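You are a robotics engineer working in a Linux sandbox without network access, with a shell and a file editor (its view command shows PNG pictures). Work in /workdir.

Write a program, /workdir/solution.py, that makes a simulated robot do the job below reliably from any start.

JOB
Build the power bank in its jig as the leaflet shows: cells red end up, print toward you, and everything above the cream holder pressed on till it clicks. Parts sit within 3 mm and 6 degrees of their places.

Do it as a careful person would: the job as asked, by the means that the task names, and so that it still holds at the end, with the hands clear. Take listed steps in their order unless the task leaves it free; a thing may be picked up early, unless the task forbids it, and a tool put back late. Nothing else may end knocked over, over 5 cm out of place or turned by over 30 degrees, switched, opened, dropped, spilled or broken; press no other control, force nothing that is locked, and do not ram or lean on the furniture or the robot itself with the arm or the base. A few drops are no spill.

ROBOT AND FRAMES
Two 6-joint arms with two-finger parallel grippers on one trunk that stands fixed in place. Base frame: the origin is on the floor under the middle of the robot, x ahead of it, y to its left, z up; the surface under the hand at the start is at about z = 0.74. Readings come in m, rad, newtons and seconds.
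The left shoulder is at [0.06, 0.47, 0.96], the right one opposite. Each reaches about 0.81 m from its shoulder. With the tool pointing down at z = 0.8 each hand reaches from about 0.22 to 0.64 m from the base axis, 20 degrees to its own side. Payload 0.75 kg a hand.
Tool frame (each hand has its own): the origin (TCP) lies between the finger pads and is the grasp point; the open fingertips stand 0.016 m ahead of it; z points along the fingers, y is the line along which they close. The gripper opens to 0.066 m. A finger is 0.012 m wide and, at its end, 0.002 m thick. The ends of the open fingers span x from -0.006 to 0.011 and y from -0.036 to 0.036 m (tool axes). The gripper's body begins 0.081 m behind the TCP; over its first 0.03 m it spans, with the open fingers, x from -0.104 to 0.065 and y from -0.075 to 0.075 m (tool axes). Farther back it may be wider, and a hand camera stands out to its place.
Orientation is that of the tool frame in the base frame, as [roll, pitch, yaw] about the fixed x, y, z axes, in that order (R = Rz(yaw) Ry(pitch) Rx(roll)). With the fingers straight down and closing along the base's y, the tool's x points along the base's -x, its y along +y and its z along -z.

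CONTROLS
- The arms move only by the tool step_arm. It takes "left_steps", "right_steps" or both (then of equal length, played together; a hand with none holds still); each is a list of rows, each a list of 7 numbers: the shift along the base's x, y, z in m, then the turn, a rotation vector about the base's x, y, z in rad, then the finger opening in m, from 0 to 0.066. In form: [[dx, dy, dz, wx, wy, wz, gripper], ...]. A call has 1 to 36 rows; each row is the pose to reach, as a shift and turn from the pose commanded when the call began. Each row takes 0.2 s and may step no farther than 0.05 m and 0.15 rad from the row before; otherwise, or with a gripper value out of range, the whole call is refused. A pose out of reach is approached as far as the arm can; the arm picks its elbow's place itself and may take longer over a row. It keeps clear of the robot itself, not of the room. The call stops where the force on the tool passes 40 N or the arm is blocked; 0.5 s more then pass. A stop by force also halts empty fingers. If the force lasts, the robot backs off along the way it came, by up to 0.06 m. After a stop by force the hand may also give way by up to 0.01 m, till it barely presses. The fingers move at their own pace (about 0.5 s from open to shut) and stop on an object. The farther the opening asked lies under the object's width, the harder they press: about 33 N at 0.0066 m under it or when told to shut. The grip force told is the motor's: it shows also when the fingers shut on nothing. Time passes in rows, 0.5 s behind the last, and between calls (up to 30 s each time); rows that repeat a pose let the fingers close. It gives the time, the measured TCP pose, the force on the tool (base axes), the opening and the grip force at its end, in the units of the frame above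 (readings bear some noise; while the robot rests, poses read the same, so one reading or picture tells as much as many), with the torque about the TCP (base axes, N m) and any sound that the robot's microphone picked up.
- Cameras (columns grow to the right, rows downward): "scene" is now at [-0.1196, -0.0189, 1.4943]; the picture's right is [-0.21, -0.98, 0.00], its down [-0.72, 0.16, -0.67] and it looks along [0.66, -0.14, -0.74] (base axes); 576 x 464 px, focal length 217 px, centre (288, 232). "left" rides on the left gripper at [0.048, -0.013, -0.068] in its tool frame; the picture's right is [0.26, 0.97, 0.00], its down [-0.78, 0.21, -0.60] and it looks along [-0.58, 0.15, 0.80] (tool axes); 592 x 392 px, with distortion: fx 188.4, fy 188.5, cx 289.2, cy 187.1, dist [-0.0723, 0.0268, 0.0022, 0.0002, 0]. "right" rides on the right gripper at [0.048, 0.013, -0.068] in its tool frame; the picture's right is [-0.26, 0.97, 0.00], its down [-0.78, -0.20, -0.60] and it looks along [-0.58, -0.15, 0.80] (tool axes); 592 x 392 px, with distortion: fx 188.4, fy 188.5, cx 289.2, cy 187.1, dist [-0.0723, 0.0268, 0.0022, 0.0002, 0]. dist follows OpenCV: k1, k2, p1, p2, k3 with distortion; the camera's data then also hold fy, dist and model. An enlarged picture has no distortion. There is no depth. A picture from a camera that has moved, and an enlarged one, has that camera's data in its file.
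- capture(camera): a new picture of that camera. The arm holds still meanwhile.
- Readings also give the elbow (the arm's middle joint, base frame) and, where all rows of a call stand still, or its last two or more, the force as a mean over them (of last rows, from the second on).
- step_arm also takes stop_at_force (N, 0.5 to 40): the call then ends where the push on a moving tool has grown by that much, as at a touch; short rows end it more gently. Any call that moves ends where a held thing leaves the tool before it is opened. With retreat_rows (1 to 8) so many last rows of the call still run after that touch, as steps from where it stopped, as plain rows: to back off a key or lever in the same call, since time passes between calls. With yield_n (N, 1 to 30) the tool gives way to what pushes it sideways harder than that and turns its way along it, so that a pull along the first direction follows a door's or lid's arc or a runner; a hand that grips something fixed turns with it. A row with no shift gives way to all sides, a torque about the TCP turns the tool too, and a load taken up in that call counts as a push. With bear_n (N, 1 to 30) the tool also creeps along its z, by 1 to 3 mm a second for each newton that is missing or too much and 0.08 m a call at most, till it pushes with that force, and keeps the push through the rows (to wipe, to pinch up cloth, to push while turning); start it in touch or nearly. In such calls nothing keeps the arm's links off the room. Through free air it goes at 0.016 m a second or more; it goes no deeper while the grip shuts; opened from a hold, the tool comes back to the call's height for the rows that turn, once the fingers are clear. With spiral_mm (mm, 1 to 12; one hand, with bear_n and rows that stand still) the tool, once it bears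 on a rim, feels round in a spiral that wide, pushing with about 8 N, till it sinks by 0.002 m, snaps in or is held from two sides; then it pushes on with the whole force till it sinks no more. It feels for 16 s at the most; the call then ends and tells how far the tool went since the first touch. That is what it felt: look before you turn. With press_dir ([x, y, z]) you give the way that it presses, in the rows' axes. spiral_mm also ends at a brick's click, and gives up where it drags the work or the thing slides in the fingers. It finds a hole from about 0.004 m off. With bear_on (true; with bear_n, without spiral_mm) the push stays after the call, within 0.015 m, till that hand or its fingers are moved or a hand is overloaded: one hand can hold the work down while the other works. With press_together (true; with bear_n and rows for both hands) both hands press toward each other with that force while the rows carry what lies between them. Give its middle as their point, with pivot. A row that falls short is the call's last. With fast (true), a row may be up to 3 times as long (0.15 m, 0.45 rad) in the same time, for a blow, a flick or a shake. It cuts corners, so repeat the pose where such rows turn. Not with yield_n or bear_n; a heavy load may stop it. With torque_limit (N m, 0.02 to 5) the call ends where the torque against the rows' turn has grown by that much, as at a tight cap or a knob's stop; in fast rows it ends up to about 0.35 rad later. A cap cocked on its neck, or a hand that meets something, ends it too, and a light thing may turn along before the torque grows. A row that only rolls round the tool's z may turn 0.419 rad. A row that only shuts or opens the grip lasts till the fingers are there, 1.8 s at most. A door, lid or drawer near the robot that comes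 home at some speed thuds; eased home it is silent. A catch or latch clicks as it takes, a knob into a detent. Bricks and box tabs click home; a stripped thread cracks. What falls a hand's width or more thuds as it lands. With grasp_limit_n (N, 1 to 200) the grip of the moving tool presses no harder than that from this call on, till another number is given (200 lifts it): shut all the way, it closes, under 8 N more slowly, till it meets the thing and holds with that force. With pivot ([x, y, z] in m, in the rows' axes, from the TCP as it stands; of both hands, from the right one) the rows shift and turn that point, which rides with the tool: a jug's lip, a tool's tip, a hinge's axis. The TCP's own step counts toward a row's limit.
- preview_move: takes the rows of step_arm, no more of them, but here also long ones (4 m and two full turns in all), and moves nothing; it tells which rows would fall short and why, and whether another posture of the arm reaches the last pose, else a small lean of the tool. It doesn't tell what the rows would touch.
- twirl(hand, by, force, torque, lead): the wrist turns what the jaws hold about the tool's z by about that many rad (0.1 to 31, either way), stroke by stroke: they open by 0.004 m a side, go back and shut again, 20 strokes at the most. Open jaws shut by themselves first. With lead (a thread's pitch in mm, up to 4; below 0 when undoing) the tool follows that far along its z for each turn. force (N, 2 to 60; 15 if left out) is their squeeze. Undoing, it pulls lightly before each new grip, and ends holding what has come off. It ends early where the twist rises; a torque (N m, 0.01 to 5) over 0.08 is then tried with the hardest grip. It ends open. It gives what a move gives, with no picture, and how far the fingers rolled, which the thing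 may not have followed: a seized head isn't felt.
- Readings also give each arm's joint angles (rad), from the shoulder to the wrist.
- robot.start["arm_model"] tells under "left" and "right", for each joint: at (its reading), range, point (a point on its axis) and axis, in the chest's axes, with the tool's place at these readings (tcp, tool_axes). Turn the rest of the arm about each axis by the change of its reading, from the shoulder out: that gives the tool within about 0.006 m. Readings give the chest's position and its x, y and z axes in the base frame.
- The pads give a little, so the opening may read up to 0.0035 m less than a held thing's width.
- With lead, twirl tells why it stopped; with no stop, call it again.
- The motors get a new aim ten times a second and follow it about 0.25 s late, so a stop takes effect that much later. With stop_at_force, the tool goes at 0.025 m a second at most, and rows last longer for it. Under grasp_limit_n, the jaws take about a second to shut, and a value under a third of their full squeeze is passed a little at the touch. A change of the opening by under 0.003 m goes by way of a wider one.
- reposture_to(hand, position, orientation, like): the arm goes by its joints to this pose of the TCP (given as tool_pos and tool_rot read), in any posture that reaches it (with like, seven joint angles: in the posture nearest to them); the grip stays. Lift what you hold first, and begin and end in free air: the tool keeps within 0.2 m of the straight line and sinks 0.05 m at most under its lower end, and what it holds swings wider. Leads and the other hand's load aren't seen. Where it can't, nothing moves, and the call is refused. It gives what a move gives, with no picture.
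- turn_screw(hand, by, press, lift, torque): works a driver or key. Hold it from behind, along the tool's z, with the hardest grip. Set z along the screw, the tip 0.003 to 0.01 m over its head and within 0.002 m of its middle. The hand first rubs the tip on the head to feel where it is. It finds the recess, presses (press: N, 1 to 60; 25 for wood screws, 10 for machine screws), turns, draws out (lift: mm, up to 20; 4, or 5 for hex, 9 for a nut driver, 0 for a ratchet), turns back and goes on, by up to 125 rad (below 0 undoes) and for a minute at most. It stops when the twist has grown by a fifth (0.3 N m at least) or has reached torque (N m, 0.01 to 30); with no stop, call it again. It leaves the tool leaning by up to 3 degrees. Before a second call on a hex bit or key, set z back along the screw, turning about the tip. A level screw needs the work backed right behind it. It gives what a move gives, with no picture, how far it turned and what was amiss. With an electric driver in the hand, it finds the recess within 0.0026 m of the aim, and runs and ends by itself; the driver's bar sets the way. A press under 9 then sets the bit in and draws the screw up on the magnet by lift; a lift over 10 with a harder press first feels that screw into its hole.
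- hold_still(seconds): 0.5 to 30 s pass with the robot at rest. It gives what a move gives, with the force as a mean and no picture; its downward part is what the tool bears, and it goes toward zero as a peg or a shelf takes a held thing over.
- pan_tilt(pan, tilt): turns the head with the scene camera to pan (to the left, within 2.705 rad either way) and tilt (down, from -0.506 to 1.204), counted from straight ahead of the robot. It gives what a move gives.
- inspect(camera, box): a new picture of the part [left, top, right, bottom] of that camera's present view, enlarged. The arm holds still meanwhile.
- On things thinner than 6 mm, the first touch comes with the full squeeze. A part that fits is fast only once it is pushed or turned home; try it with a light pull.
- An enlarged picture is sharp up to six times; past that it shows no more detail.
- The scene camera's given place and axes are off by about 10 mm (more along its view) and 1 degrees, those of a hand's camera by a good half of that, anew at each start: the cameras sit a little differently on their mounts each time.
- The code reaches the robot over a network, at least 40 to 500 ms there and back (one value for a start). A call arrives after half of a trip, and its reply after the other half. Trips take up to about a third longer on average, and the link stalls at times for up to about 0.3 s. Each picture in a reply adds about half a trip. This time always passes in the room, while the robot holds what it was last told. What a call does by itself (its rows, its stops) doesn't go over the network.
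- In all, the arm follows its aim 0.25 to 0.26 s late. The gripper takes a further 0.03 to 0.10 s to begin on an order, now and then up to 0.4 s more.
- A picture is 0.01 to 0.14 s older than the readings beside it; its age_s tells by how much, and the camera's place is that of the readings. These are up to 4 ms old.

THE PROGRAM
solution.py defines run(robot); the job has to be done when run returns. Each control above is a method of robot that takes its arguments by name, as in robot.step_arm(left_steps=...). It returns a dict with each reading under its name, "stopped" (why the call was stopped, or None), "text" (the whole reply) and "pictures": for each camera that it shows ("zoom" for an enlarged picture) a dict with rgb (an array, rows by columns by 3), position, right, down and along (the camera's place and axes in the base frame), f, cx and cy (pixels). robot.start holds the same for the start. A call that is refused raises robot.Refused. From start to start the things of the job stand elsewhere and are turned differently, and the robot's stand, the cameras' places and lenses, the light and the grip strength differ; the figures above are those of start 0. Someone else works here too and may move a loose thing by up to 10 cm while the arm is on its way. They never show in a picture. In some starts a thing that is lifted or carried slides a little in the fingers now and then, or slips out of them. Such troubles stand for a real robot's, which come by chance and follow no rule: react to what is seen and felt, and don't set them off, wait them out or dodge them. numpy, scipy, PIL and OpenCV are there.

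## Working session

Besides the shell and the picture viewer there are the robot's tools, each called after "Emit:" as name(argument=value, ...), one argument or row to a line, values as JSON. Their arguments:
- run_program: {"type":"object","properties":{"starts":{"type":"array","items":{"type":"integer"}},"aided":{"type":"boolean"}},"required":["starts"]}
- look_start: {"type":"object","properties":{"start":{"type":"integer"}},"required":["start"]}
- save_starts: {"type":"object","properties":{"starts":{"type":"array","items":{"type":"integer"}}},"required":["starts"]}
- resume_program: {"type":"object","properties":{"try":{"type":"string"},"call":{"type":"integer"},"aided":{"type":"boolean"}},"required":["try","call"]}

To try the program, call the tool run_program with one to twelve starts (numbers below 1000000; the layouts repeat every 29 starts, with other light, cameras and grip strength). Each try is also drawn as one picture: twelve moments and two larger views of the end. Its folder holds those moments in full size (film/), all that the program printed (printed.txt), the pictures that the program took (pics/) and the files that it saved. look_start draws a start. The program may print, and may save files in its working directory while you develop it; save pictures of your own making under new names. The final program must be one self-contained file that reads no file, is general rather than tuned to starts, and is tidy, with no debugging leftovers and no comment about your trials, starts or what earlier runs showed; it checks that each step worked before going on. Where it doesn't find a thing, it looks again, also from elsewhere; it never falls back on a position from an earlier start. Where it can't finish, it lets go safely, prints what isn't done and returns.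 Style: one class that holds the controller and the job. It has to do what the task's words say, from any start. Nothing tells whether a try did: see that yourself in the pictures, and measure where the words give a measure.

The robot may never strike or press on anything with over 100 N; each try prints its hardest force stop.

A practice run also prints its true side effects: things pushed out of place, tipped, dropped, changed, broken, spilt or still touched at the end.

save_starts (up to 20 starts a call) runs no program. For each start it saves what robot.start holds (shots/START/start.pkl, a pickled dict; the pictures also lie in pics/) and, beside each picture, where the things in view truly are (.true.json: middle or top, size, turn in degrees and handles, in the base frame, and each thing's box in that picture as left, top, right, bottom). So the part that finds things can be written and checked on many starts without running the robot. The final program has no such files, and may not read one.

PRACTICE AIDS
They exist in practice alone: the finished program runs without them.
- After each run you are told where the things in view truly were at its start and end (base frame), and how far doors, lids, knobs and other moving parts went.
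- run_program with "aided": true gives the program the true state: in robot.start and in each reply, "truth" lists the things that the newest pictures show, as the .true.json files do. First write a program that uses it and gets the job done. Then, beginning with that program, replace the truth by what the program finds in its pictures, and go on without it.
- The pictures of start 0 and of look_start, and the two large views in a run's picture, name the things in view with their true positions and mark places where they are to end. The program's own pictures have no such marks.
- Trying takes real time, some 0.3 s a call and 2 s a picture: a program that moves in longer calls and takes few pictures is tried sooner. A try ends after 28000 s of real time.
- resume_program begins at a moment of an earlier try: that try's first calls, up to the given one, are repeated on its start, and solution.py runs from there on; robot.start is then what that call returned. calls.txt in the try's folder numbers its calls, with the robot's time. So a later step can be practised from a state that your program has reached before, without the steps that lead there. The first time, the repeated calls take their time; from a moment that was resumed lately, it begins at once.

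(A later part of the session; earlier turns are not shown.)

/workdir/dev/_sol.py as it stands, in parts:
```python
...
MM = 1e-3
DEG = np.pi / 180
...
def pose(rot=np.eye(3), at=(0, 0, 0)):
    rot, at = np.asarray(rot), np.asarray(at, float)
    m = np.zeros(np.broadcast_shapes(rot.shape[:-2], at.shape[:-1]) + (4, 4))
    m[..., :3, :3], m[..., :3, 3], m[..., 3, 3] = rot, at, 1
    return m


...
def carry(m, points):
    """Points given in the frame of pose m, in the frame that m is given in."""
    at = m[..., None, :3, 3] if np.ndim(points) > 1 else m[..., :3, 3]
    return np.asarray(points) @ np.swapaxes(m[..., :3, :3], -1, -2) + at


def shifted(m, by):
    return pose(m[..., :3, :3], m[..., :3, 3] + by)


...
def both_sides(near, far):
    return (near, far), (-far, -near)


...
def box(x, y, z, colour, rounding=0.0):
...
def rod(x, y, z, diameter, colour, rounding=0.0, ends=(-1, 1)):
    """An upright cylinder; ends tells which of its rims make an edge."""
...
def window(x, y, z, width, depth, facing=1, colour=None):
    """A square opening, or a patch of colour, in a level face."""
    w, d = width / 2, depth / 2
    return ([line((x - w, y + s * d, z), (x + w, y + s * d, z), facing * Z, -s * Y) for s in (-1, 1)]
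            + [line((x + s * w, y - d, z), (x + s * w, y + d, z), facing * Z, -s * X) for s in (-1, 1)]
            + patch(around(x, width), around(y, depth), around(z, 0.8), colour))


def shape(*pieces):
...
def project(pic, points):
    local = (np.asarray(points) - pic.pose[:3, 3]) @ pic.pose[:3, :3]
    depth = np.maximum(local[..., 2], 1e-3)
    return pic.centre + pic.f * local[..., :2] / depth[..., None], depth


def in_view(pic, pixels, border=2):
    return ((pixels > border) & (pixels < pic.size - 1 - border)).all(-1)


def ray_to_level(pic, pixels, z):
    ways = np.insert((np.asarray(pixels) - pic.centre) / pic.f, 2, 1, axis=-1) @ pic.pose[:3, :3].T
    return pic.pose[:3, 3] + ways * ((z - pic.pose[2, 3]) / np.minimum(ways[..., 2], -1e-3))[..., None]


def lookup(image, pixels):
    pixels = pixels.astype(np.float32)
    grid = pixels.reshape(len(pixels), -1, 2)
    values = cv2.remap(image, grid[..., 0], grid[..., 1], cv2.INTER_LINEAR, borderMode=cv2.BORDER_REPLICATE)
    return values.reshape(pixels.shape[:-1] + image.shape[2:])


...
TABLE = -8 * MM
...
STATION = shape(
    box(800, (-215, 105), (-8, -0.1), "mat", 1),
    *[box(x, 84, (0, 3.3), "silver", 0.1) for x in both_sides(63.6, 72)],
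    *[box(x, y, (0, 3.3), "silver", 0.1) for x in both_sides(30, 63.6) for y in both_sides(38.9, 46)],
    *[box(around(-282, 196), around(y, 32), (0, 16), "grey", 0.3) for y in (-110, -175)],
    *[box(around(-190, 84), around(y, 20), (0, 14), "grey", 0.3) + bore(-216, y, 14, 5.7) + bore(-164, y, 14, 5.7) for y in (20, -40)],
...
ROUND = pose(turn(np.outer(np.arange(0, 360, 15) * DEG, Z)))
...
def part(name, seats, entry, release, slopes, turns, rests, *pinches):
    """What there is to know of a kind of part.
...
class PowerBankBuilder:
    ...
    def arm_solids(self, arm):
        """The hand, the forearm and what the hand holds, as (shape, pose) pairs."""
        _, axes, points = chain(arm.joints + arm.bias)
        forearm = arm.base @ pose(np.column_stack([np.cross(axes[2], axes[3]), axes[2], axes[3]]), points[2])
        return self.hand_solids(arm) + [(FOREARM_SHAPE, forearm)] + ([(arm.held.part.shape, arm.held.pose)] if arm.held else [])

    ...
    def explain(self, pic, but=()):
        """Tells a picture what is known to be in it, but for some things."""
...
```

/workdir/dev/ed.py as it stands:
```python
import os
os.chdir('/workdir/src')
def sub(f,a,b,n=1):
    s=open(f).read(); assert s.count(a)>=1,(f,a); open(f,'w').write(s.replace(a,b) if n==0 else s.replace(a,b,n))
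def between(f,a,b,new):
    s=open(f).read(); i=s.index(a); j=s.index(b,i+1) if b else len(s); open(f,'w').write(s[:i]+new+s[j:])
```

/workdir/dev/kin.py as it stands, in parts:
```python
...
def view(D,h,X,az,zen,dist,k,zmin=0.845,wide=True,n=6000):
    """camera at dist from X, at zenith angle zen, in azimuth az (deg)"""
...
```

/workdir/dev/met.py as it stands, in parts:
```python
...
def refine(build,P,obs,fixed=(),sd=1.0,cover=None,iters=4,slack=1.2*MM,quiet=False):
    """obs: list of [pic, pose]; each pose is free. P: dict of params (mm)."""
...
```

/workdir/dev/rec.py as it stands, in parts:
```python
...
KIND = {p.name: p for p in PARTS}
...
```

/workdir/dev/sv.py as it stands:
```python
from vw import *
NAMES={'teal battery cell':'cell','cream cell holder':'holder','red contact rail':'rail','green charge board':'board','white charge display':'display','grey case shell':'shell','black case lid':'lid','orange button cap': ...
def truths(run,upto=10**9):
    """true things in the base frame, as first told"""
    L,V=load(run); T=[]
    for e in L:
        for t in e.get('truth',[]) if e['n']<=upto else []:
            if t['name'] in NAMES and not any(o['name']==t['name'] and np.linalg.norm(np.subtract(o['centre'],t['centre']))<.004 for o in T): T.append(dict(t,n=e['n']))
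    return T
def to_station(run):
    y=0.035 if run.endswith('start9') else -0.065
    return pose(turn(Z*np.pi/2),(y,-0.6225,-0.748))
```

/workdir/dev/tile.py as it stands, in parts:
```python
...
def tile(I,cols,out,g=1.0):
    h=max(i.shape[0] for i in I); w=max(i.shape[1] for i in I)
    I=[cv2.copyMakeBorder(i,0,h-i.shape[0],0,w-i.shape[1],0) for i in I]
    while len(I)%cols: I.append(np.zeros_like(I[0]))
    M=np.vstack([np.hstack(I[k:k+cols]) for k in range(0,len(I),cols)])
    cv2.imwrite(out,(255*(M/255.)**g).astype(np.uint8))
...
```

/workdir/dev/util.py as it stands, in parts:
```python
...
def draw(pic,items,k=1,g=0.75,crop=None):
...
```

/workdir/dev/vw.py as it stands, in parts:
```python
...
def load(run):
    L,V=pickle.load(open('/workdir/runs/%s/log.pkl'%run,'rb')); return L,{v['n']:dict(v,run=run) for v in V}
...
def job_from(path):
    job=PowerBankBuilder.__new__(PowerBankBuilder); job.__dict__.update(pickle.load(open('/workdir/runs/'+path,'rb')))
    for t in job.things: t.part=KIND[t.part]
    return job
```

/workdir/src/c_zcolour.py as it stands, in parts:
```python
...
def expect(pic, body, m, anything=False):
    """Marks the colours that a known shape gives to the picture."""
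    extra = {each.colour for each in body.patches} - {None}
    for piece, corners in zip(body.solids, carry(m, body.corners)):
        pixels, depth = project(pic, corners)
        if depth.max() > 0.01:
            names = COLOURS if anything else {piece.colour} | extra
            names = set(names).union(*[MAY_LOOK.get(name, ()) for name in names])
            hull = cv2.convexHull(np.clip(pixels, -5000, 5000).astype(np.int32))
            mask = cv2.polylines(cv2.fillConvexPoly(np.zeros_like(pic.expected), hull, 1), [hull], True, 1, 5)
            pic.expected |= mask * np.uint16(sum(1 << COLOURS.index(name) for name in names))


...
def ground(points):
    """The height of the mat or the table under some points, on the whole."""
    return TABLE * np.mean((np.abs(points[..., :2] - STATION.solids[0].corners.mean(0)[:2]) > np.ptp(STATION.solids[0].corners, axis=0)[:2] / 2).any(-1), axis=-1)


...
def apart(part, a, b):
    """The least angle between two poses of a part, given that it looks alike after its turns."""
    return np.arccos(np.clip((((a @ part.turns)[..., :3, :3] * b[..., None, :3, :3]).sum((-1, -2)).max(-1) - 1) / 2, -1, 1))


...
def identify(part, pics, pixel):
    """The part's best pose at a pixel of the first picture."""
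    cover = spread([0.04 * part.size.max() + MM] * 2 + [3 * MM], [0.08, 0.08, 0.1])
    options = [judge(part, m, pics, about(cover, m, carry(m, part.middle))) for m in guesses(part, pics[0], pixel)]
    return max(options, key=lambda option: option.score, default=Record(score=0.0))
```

View /workdir/pics/a.png

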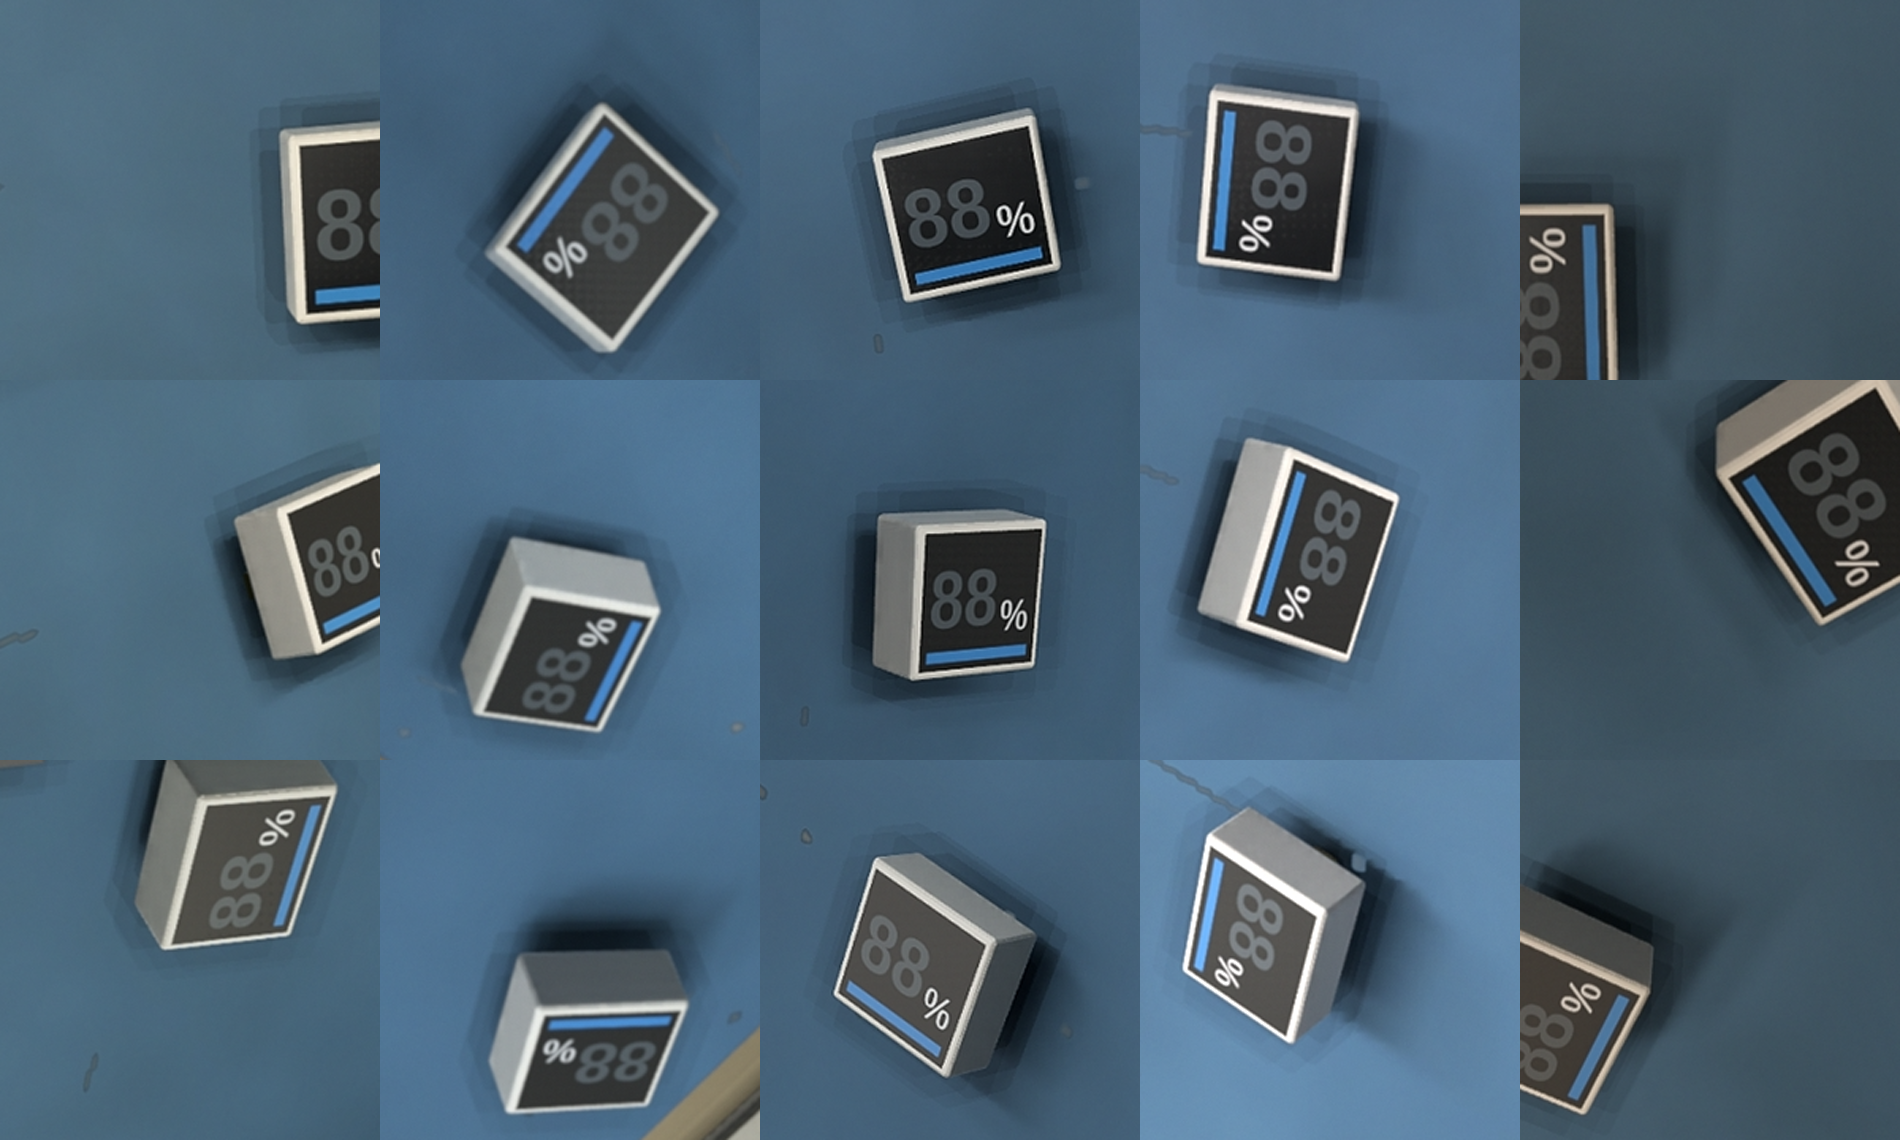

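```bash
cd /workdir/dev; export OMP_NUM_THREADS=1; cat > sh1.py <<'E'
from sv import *
def tags(s): return pickle.load(open('/workdir/runs/026_start%d/tags.pkl'%s,'rb'))
if __name__=='__main__':
    ims=[]; sc=float(sys.argv[2])
    for s in map(int,sys.argv[4:]):
        for name,n,t in tags(s):
            if name in sys.argv[1].split(','):
                im=cv2.imread('/workdir/runs/026_start%d/v%04d.png'%(s,n)); print(s,name,n,t['tilt'],t['yaw'],t['size'],t['foot_top_z']); ims.append(cv2.resize(im,None,fx=sc,fy=sc,interpolation=cv2.INTER_CUBIC))
    tile(ims,int(sys.argv[3]),'/workdir/pics/a.png',.8)
E
rm ../pics/a.png; python3 sh1.py board 1 3 0 1 6 8
```

```text
0 board 53 0 -90.0 [0.096, 0.027, 0.025] [0.748, 0.773]
0 board 56 0 -90.0 [0.096, 0.027, 0.025] [0.748, 0.773]
0 board 59 0 -90.0 [0.096, 0.027, 0.025] [0.748, 0.773]
1 board 54 30 176.0 [0.096, 0.027, 0.025] [0.742, 0.777]
1 board 56 30 176.0 [0.096, 0.027, 0.025] [0.742, 0.777]
1 board 59 30 176.0 [0.096, 0.027, 0.025] [0.742, 0.777]
6 board 53 0 101.0 [0.096, 0.027, 0.025] [0.74, 0.765]
6 board 55 0 101.0 [0.096, 0.027, 0.025] [0.74, 0.765]
6 board 58 0 101.0 [0.096, 0.027, 0.025] [0.74, 0.765]
8 board 54 30 -70.0 [0.096, 0.027, 0.025] [0.734, 0.769]
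8 board 56 30 -70.0 [0.096, 0.027, 0.025] [0.734, 0.769]
8 board 59 30 -70.0 [0.096, 0.027, 0.025] [0.734, 0.769]
```

View /workdir/pics/a.png

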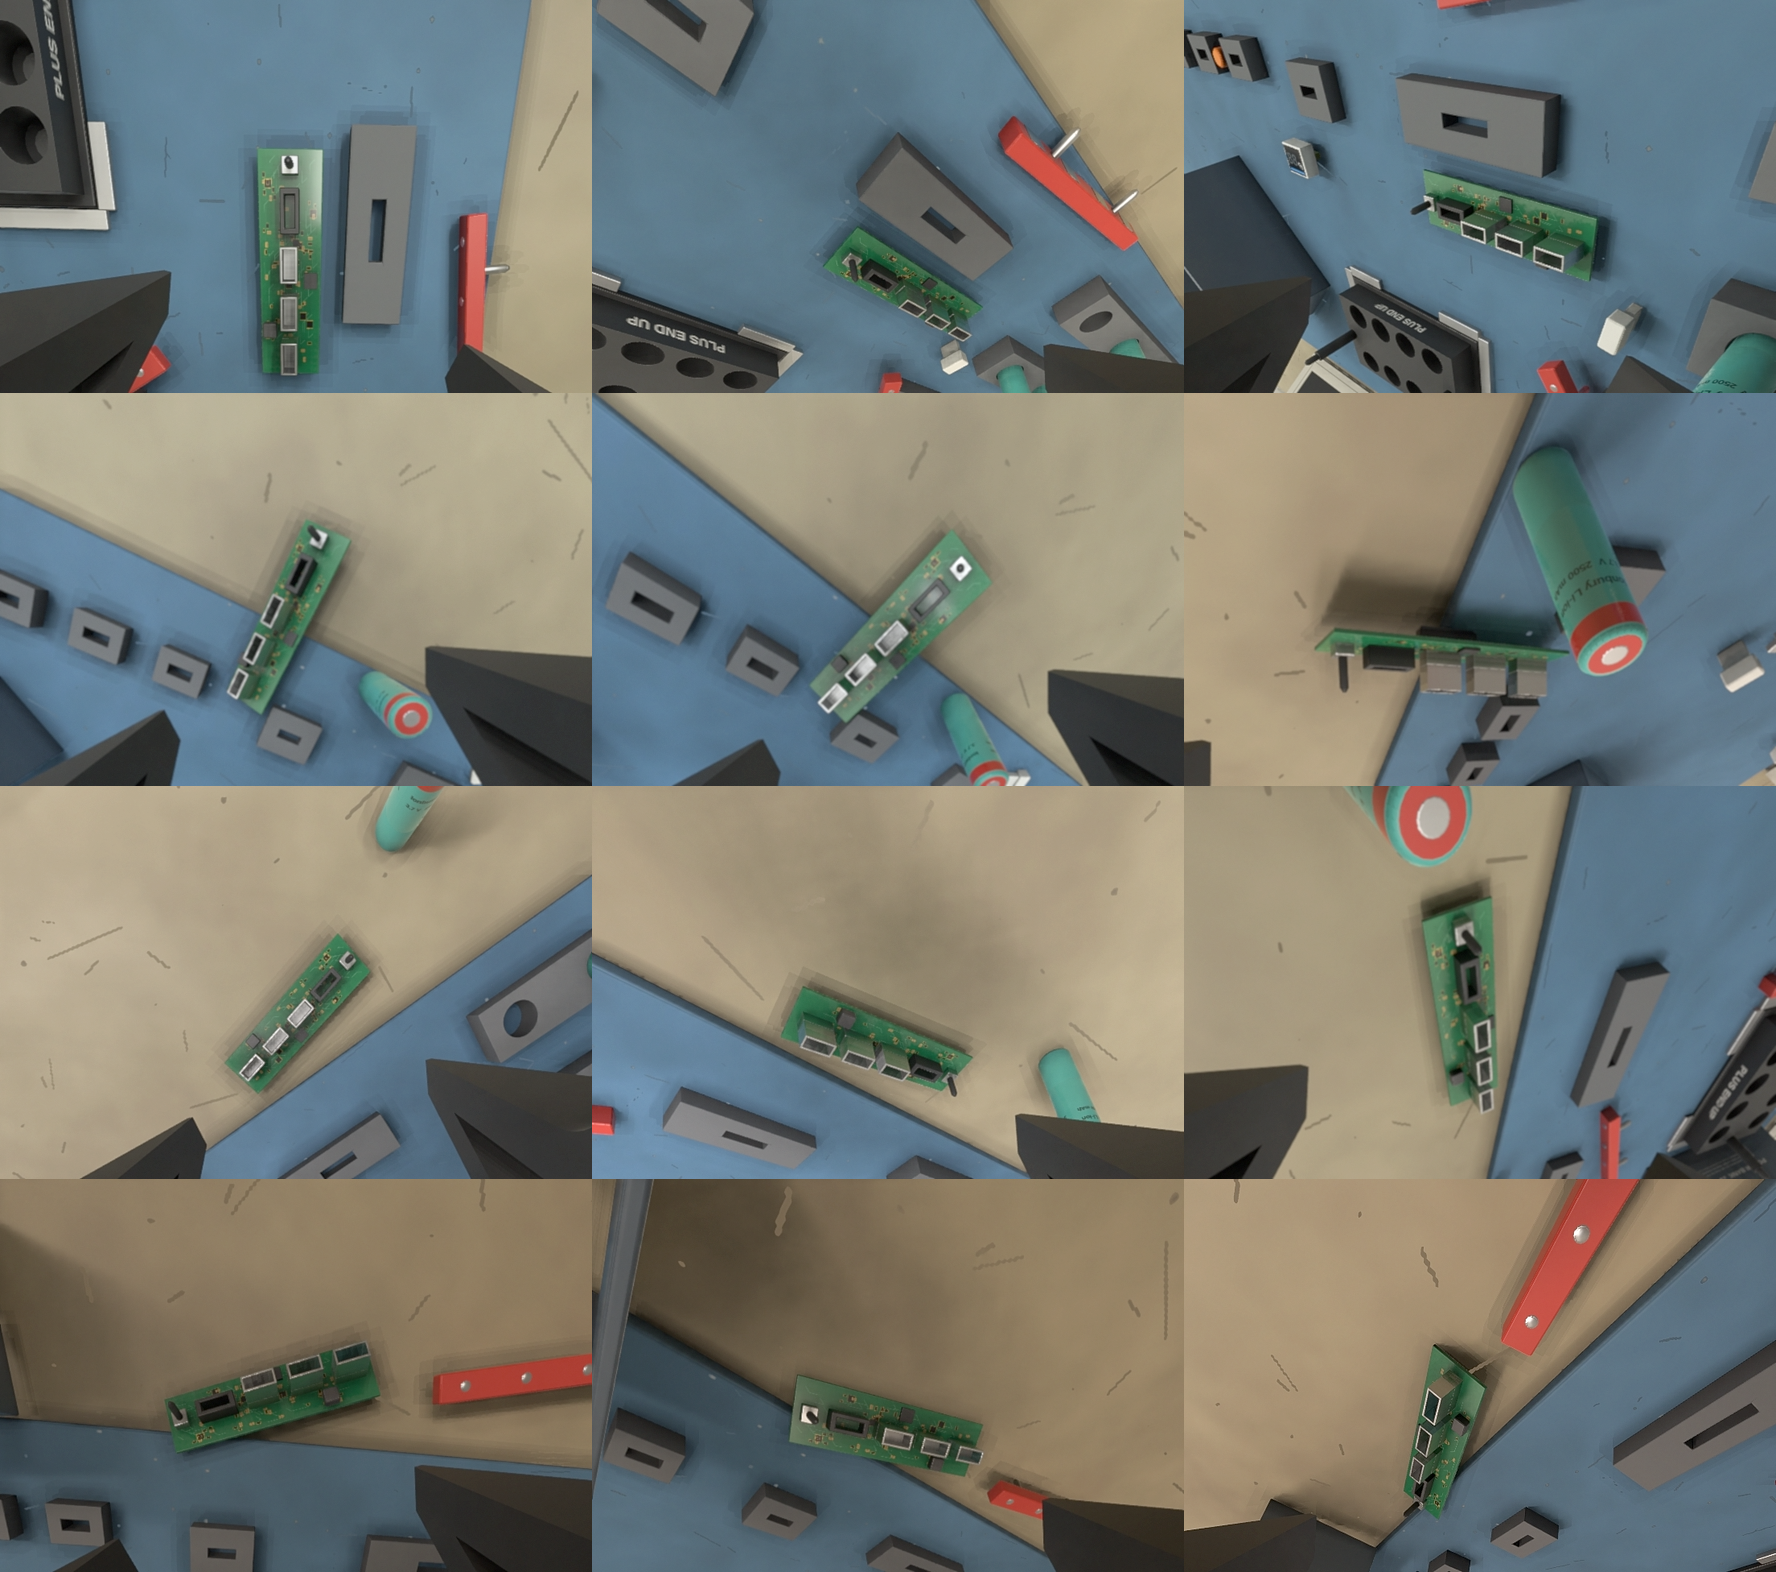

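```bash
cd /workdir/dev; export OMP_NUM_THREADS=1; rm ../pics/a.png; python3 sh1.py plug,shell,lid,button,rail 0.75 4 1 6 8 | cut -c1-60 | tr '\n' ';'
```

```text
1 rail 51 0 45.0 [0.1, 0.012, 0.021] [0.74, 0.761];1 shell 70 0 53.0 [0.124, 0.076, 0.088] [0.748, 0.836];1 shell 72 0 53.0 [0.124, 0.076, 0.088] [0.748, 0.836];1 shell 75 0 53.0 [0.124, 0.076, 0.088] [0.748, 0.836];1 lid 77 0 -14.0 [0.124, 0.076, 0.022] [0.748, 0.77];1 button 79 0 145.0 [0.01, 0.01, 0.014] [0.74, 0.754];6 rail 51 90 -68.0 [0.1, 0.012, 0.021] [0.748, 0.76];6 shell 69 0 -173.0 [0.124, 0.076, 0.088] [0.748, 0.836];6 shell 71 0 -173.0 [0.124, 0.076, 0.088] [0.748, 0.836];6 shell 74 0 -173.0 [0.124, 0.076, 0.088] [0.748, 0.836];6 lid 76 5 -62.0 [0.124, 0.076, 0.022] [0.739, 0.774];6 button 78 0 102.0 [0.01, 0.01, 0.014] [0.74, 0.754];8 rail 52 0 102.0 [0.1, 0.012, 0.021] [0.74, 0.761];8 shell 68 6 -84.0 [0.124, 0.076, 0.088] [0.74, 0.837];8 shell 70 6 -84.0 [0.124, 0.076, 0.088] [0.74, 0.837];8 shell 73 6 -84.0 [0.124, 0.076, 0.088] [0.74, 0.837];8 lid 75 5 132.0 [0.124, 0.076, 0.022] [0.739, 0.773];8 plug 77 0 76.0 [0.016, 0.009, 0.02] [0.74, 0.76];8 plug 79 0 76.0 [0.016, 0.009, 0.02] [0.74, 0.76];8 plug 82 0 76.0 [0.016, 0.009, 0.02] [0.74, 0.76];8 button 84 0 31.0 [0.01, 0.01, 0.014] [0.748, 0.762];
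```

View /workdir/pics/a.png

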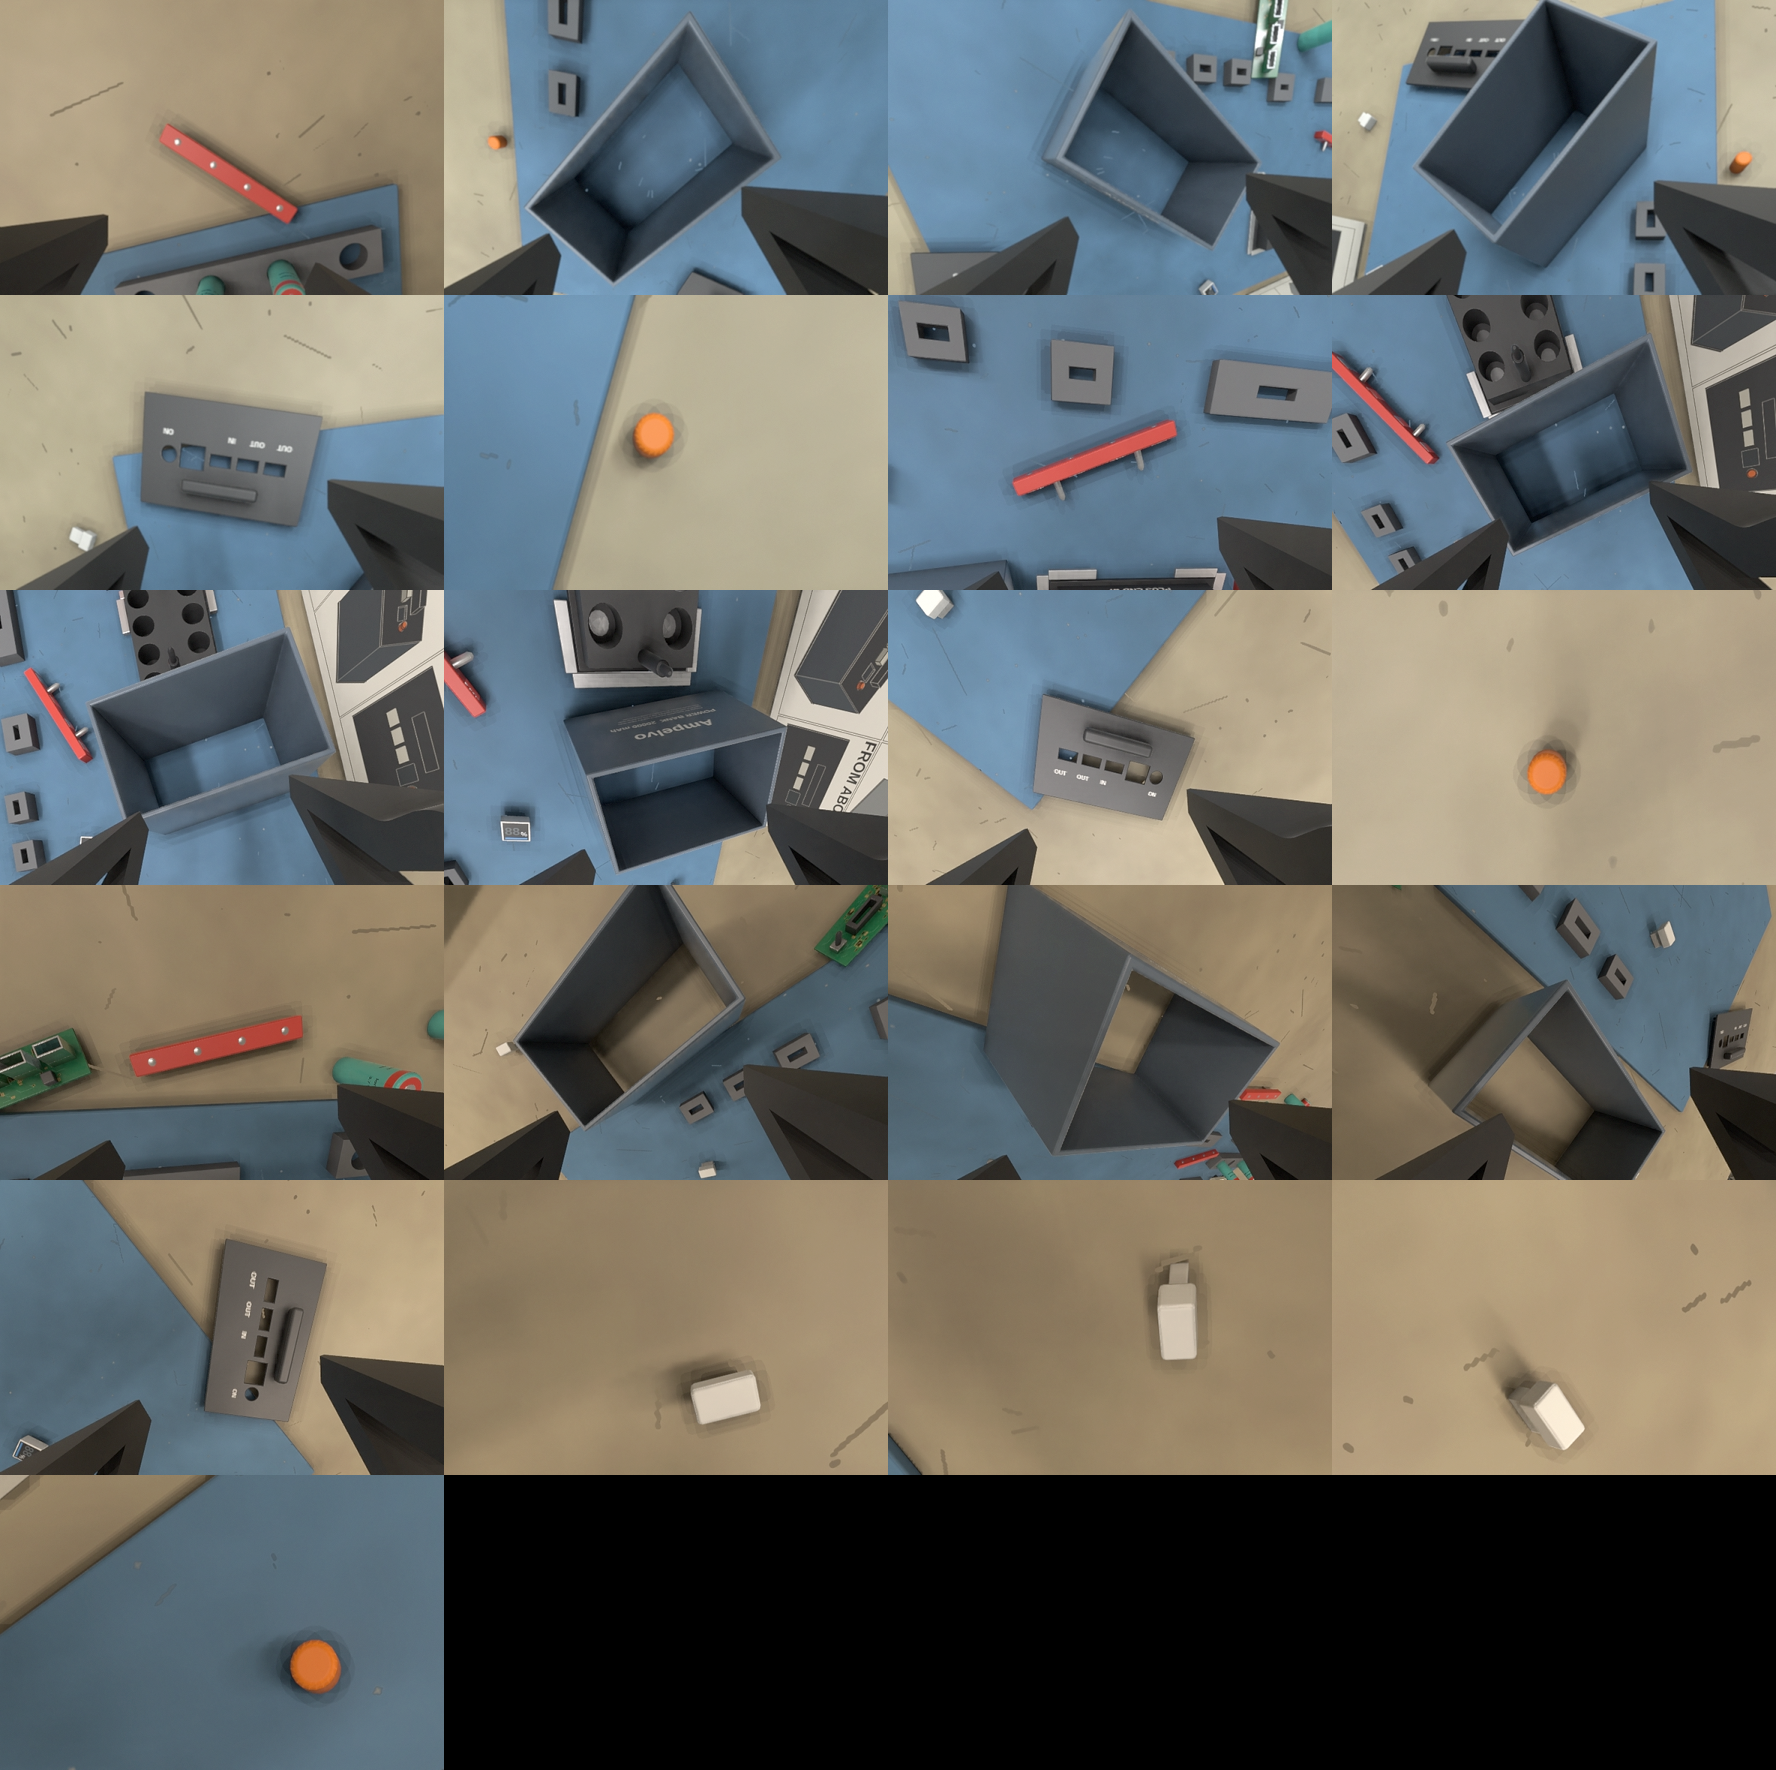

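```bash
cd /workdir/dev; export OMP_NUM_THREADS=1; python3 - <<'E'
from ed import *
between('c_zcolour.py','def ground(','def apart(','''def ground(points):
    """The height of the mat or the table under each point."""
    mat = STATION.solids[0].corners[:, :2]
    return TABLE * ((points[..., :2] < mat.min(0)) | (points[..., :2] > mat.max(0))).any(-1)


def laid(part, attitudes, pic, pixels):
    """The part lying in these attitudes with its middle at these pixels."""
    points = carry(attitudes, part.points) - carry(attitudes, part.middle)[:, None]
    middles = ray_to_level(pic, pixels, TABLE / 2 - points[..., 2].min(1))
    for _ in range(2):
        middles = ray_to_level(pic, pixels, (ground(middles[:, None] + points) - points[..., 2]).max(1))
    return shifted(attitudes, middles - carry(attitudes, part.middle))


''')
E
cat > m7.py <<'E'
from sv import *
from sh1 import tags
from met import refine
import time
def pic_of(run,n,V,job):
    p=view(V[n]); p.name=V[n]['arm'] or 'scene'; j=job_from('%s/state_%04d.pkl'%(run,n)); p.hands=[b for a in j.arms for b in j.arm_solids(a)[:1 if a.name==p.name else 3]]; return p
def observations(name,starts=(0,1,3,6,8),show=True):
    obs=[]
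    for s in starts:
        run='026_start%d'%s; L,V=load(run); job=job_from('%s/state_%04d.pkl'%(run,max(V))); job.things=[t for t in job.things if t.part.name!=name and t.score>1.1]
        scene=[job.explain(pic_of(run,n,V,job)) for n in (47,48,49)]
        for nm,n,t in tags(s):
            if nm!=name: continue
            p=job.explain(pic_of(run,n,V,job)); c=carry(to_station(run),t['centre']); t0=time.time()
            f=identify(KIND[name],[p]+[q for q in scene if in_view(q,project(q,c)[0],10)][:1],project(p,c)[0]+[5,-5])
            if not f.score: print(s,n,'none'); continue
            tilt=np.arccos(f.pose[2,2])/DEG; yaw=np.arctan2(f.pose[1,0],f.pose[0,0])/DEG-90; per=360/len(f.part.turns); dy=(yaw-t['yaw']+per/2)%per-per/2
            if show: print(s,n,'score %.2f'%f.score,((carry(f.pose,f.part.middle)-c)*1e3).round(1),'tilt %.0f/%d dyaw %.0f'%(tilt,t['tilt'],dy),'%.1f s'%(time.time()-t0))
            if f.score>.8: p.cover=np.zeros((6,6)); obs.append([p,f.pose])
    return obs
if __name__=='__main__':
    for name in sys.argv[1:]:
        print(name); pickle.dump(observations(name),open('/tmp/obs_%s.pkl'%name,'wb'))
E
(python3 m7.py display board > /tmp/a.txt 2>&1 &); python3 m7.py plug shell lid button rail; sleep 3; cat /tmp/a.txt
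```

```text
plug
8 77 score 1.23 [ 1.5 -1.1 -0.6] tilt 5/0 dyaw 1 0.4 s
8 79 score 1.13 [-1.   0.2 -1.1] tilt 3/0 dyaw 1 0.3 s
8 82 score 1.13 [ 2.5  0.4 -2.3] tilt 3/0 dyaw 0 0.4 s
shell
0 73 none
0 75 score 1.26 [ 0.2  1.1 -1.4] tilt 0/0 dyaw 180 0.6 s
0 78 score 1.38 [ 0.3  1.2 -1.4] tilt 0/0 dyaw 180 0.6 s
1 70 score 1.34 [ 1.3  0.3 -1.5] tilt 0/0 dyaw -0 0.8 s
1 72 score 1.33 [ 0.5  0.6 -1.3] tilt 0/0 dyaw 180 0.7 s
1 75 score 1.42 [ 1.1  0.3 -1.6] tilt 0/0 dyaw -0 0.6 s
3 69 score 1.29 [ 0.5  1.7 -1.6] tilt 0/0 dyaw -0 0.6 s
3 71 score 1.31 [ 0.4  1.3 -1.5] tilt 0/0 dyaw -0 0.6 s
3 73 score 1.37 [ 0.6  0.8 -1.4] tilt 0/0 dyaw 180 0.6 s
6 69 none
6 71 score 1.06 [ 0.6  0.2 -1.4] tilt 0/0 dyaw -180 0.7 s
6 74 score 1.08 [ 0.7  0.7 -1.3] tilt 0/0 dyaw 0 0.5 s
8 68 none
8 70 score 0.87 [ 0.3 -1.1  0.4] tilt 6/6 dyaw -0 0.5 s
8 73 none
lid
0 80 score 1.61 [0.6 0.2 0.5] tilt 4/6 dyaw 0 0.7 s
1 77 score 1.59 [ 0.5 -0.7 -0.8] tilt 0/0 dyaw -0 0.7 s
3 75 none
6 76 none
8 75 score 1.43 [ 0.9 -0.3  0.9] tilt 5/5 dyaw -0 0.6 s
button
0 82 score 0.99 [-1.7  1.  -3. ] tilt 90/0 dyaw 2 0.4 s
1 79 score 1.69 [ 0.2 -0.9 -0.4] tilt 2/0 dyaw 4 0.2 s
3 77 score 1.02 [-0.5 -0.1 -3.9] tilt 87/0 dyaw 3 0.3 s
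6 78 score 1.60 [ 1.2  0.2 -1.4] tilt 3/0 dyaw 3 0.2 s
8 84 score 1.53 [ 0.1 -0.9  0.1] tilt 3/0 dyaw -2 0.3 s
rail
0 51 score 1.60 [-0.4 -0.4 -0.4] tilt 2/0 dyaw -0 0.4 s
1 51 score 1.58 [0.7 0.7 0. ] tilt 8/0 dyaw 0 0.3 s
3 51 none
6 51 score 1.50 [ 0.2 -0.1 -0.5] tilt 91/90 dyaw -0 0.3 s
8 52 score 1.69 [0.2 0.4 0.1] tilt 3/0 dyaw -0 0.4 s
display
0 62 score 1.36 [ 0.  -0.2  1.8] tilt 1/0 dyaw -0 0.5 s
0 65 score 1.39 [ 0.8 -0.1  0.8] tilt 4/0 dyaw -1 0.5 s
0 69 score 1.32 [ 0.6  0.3 -0.6] tilt 3/0 dyaw 0 0.4 s
1 62 none
1 66 score 1.38 [-0.5 -0.8  0.1] tilt 3/0 dyaw 0 0.5 s
1 68 score 1.27 [ 0.3 -0.5 -0. ] tilt 2/0 dyaw 2 0.5 s
3 61 score 1.31 [ 0.1  0.4 -0.5] tilt 3/0 dyaw 0 0.4 s
3 63 score 1.38 [-0.1  0.1  0.1] tilt 3/0 dyaw 1 0.4 s
3 66 none
6 61 score 1.20 [ 0.5  0.7 -1.6] tilt 6/0 dyaw 180 0.5 s
6 63 score 1.33 [-0.2 -0.3  0.3] tilt 4/0 dyaw 0 0.5 s
6 66 none
8 62 score 1.24 [ 0.6  0.3 -0.3] tilt 2/0 dyaw -0 0.5 s
8 64 score 1.34 [-0.6 -0.6  0.1] tilt 3/0 dyaw 0 0.6 s
8 66 score 1.25 [ 0.5  0.2 -0.3] tilt 3/0 dyaw 179 0.5 s
board
0 53 score 1.24 [-1.   0.  -0.5] tilt 0/0 dyaw 1 0.8 s
0 56 score 1.10 [-0.4  0.2 -0.3] tilt 0/0 dyaw 0 0.8 s
0 59 none
1 54 score 1.08 [-0.3 -0.7  0.2] tilt 31/30 dyaw 1 0.8 s
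1 56 score 1.17 [-0.4 -0.6  0.7] tilt 30/30 dyaw 1 0.9 s
1 59 score 0.07 [-24.3  36.1  -1.5] tilt 130/30 dyaw -108 0.5 s
3 53 score 1.31 [ 0.5  0.7 -0.7] tilt 2/2 dyaw -1 0.7 s
3 55 score 1.08 [ 0.1  0.3 -0.2] tilt 1/2 dyaw -1 0.7 s
3 58 score 1.11 [ 0.8 -0.2  0.4] tilt 1/2 dyaw -1 0.8 s
6 53 score 1.26 [ 0.2 -0.4  0. ] tilt 1/0 dyaw -0 0.7 s
6 55 score 1.08 [-0.1 -0.1 -0.3] tilt 0/0 dyaw -0 0.6 s
6 58 score 1.11 [ 0.8 -0.3 -0. ] tilt 1/0 dyaw 0 0.7 s
8 54 score 0.98 [ 0.2  0.1 -0.4] tilt 30/30 dyaw -0 0.8 s
8 56 score 1.01 [-0.3  0.   0. ] tilt 29/30 dyaw -0 0.6 s
8 59 score 0.77 [1.4 0.2 0.4] tilt 30/30 dyaw 180 0.7 s
```

```bash
cd /workdir/dev; export OMP_NUM_THREADS=1; python3 - <<'E'
from ed import *
sub('c_zcolour.py','''    for piece, corners in zip(body.solids, carry(m, body.corners)):
        pixels, depth = project(pic, corners)
        if depth.max() > 0.01:
''','''    for piece, corners in zip(body.solids, carry(m, body.corners)):
        depth = (corners - pic.pose[:3, 3]) @ pic.pose[:3, 2] - 0.01
        front, behind = corners[depth > 0], corners[depth <= 0]
        if len(front):
            share = depth[depth > 0, None] / (depth[depth > 0, None] - depth[depth <= 0])
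            cuts = front[:, None] + share[..., None] * (behind - front[:, None])
            pixels = project(pic, np.vstack([front, cuts.reshape(-1, 3)]))[0]
''')
sub('c_zcolour.py','np.clip(pixels, -5000, 5000).astype(np.int32)','pixels.astype(np.int32)')
E
(python3 m7.py display board > /tmp/a.txt 2>&1 &); python3 m7.py shell lid button rail plug | grep -v "score 1.[2-9].* dyaw -\?[0-4] "; sleep 3; cat /tmp/a.txt | grep -v "score 1.[2-9].* dyaw -\?[0-4] "
```

```text
shell
0 73 score 1.30 [ 0.5  0.9 -1.9] tilt 0/0 dyaw 180 0.6 s
0 75 score 1.26 [ 0.2  1.1 -1.4] tilt 0/0 dyaw 180 0.6 s
0 78 score 1.36 [ 0.2  1.  -1.3] tilt 0/0 dyaw 180 0.6 s
1 72 score 1.33 [ 0.5  0.6 -1.3] tilt 0/0 dyaw 180 0.5 s
3 73 score 1.37 [ 0.6  0.8 -1.4] tilt 0/0 dyaw 180 0.6 s
6 69 score 1.08 [ 0.9  0.4 -1.6] tilt 0/0 dyaw 0 0.6 s
6 71 score 1.06 [ 0.6  0.2 -1.4] tilt 0/0 dyaw -180 0.5 s
6 74 score 1.08 [ 0.7  0.7 -1.3] tilt 0/0 dyaw 0 0.5 s
8 68 score 0.83 [ 1.4  0.2 -2. ] tilt 6/6 dyaw 180 0.3 s
8 70 score 0.87 [ 0.3 -1.1  0.4] tilt 6/6 dyaw -0 0.6 s
8 73 none
lid
button
0 82 score 0.99 [-1.7  1.  -3. ] tilt 90/0 dyaw 2 0.3 s
3 77 score 1.02 [-0.5 -0.1 -3.9] tilt 87/0 dyaw 3 0.4 s
rail
plug
8 79 score 1.13 [-1.   0.2 -1.1] tilt 3/0 dyaw 1 0.4 s
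8 82 score 1.13 [ 2.5  0.4 -2.3] tilt 3/0 dyaw 0 0.4 s
display
3 66 score 1.27 [-0.4 -0.4 -0.3] tilt 3/0 dyaw -180 0.6 s
6 61 score 1.20 [ 0.5  0.7 -1.6] tilt 6/0 dyaw 180 0.5 s
8 66 score 1.25 [ 0.5  0.2 -0.3] tilt 3/0 dyaw 179 0.5 s
board
0 56 score 1.10 [-0.4  0.2 -0.3] tilt 0/0 dyaw 0 0.6 s
0 59 score 0.82 [-1.3 -2.2 -4.6] tilt 179/0 dyaw -178 0.4 s
1 54 score 1.08 [-0.3 -0.7  0.2] tilt 31/30 dyaw 1 0.4 s
1 56 score 1.17 [-0.4 -0.6  0.7] tilt 30/30 dyaw 1 0.6 s
1 59 score 1.00 [0.5 0.  0.5] tilt 29/30 dyaw 1 1.1 s
3 55 score 1.08 [ 0.1  0.3 -0.2] tilt 1/2 dyaw -1 0.5 s
3 58 score 1.11 [ 0.8 -0.2  0.4] tilt 1/2 dyaw -1 0.5 s
6 55 score 1.07 [-0.1 -0.1 -0.3] tilt 0/0 dyaw -0 0.6 s
6 58 score 1.11 [ 0.8 -0.3 -0. ] tilt 1/0 dyaw 0 0.6 s
8 54 score 0.98 [ 0.2  0.1 -0.4] tilt 30/30 dyaw -0 0.6 s
8 56 score 1.01 [-0.3  0.   0. ] tilt 29/30 dyaw -0 0.6 s
8 59 score 0.77 [1.4 0.2 0.4] tilt 30/30 dyaw 180 0.7 s
```

```bash
cd /workdir/dev; export OMP_NUM_THREADS=1; cat > m8.py <<'E'
from met import *
def O(name,skip=()): return [o for i,o in enumerate(pickle.load(open('/tmp/obs_%s.pkl'%name,'rb'))) if i not in skip]
def show(body,obs,half=110,cols=5,size=370):
    ims=[]
    for p,m in obs:
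        c=project(p,carry(m,body.middle))[0]; sc=size/2/half; im=draw(p,(body,m),scale=sc,gamma=.8); ims.append(cv2.getRectSubPix(im,(size,size),tuple(map(float,c*sc))))
    tile(ims,cols,'/workdir/pics/a.png')
if __name__=='__main__':
    obs=O('display')
    for o in obs:   # undo the twins by the stripe
        b=[lookup(o[0].smooth,project(o[0],carry(o[1],np.array([[x,s*5.9,15.5] for x in range(-6,7)])*MM))[0]) for s in(-1,1)]; b=[(v[:,2]-v[:,0]).mean() for v in b]
        if b[1]>b[0]: o[1]=o[1]@ROUND[12]
    def disp(w,d,low,r,sw,sd,tw,ty,td): return shape(box(w,d,(low,15.5),'white',r),box(13,4,(0,low),'gold'),window(0,0,15.5,sw,sd,1,'black'),window(0,ty,15.5,tw,td,1,'azure'))
    P=refine(disp,dict(w=20,d=18,low=6,r=.6,sw=18,sd=16,tw=15.4,ty=-6,td=1.6),obs,fixed=('w',),iters=5)
    show(disp(**P),obs)
    def shell(w,d,h,t,r): return shape(*[box(w,y,(0,h),'slate',r) for y in both_sides(d/2-t,d/2)],*[box(x,d,(0,h),'slate',r) for x in both_sides(w/2-t,w/2)])
    refine(shell,dict(w=124,d=76,h=88,t=2.6,r=.1),O('shell'),fixed=('w',),sd=2)
    def rail(l,w,low,r,pd,foot): return shape(box(l,w,(low,21),'red',r),*[rod(x,0,(foot,low),pd,'silver',1,(-1,)) for x in (-26,26)])
    refine(rail,dict(l=100,w=12,low=12.5,r=.8,pd=3.8,foot=.4),O('rail'),fixed=('l',))
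    def plug(w,d,low,r,tw,td,foot): return shape(box(w,d,(low,20),'white',r),box(tw,td,(foot,low),'white',.2))
    refine(plug,dict(w=16,d=9,low=11,r=.6,tw=12.4,td=4.7,foot=.3),O('plug'),fixed=('w',))
    def button(d,h,r): return shape(rod(0,0,(0,h),d,'orange',r))
    refine(button,dict(d=10,h=14,r=.9),O('button',(0,2)),fixed=('d',))
E
rm ../pics/a.png; python3 m8.py
```

```text
d=18.01(0.02) low=6.46(0.03) r=0.69(0.04) sw=17.78(0.03) sd=15.85(0.02) tw=15.80(0.04) ty=-6.39(0.01) td=1.38(0.01) match [0.77 0.88 0.91 0.98 0.87 0.89 0.98 0.91 0.92 0.98 0.96 0.88 0.99 0.92 0.93]
d=75.70(0.03) h=87.63(0.06) t=2.25(0.05) r=-0.73(0.11) match [0.79 0.73 0.67 0.79 0.75 0.73 0.78 0.81 0.71 0.77 0.78 0.69 0.79 0.66]
w=12.21(0.10) low=12.41(0.12) r=0.79(0.28) pd=3.74(0.08) foot=0.58(0.22) match [0.91 0.93 0.91 0.91 0.99]
d=9.06(0.07) low=12.04(0.22) r=0.91(0.31) tw=11.91(0.23) td=4.61(0.07) foot=1.63(0.37) match [0.99 0.94 0.87]
h=13.67(0.96) r=0.25(0.22) match [0.83 0.86 0.99]
```

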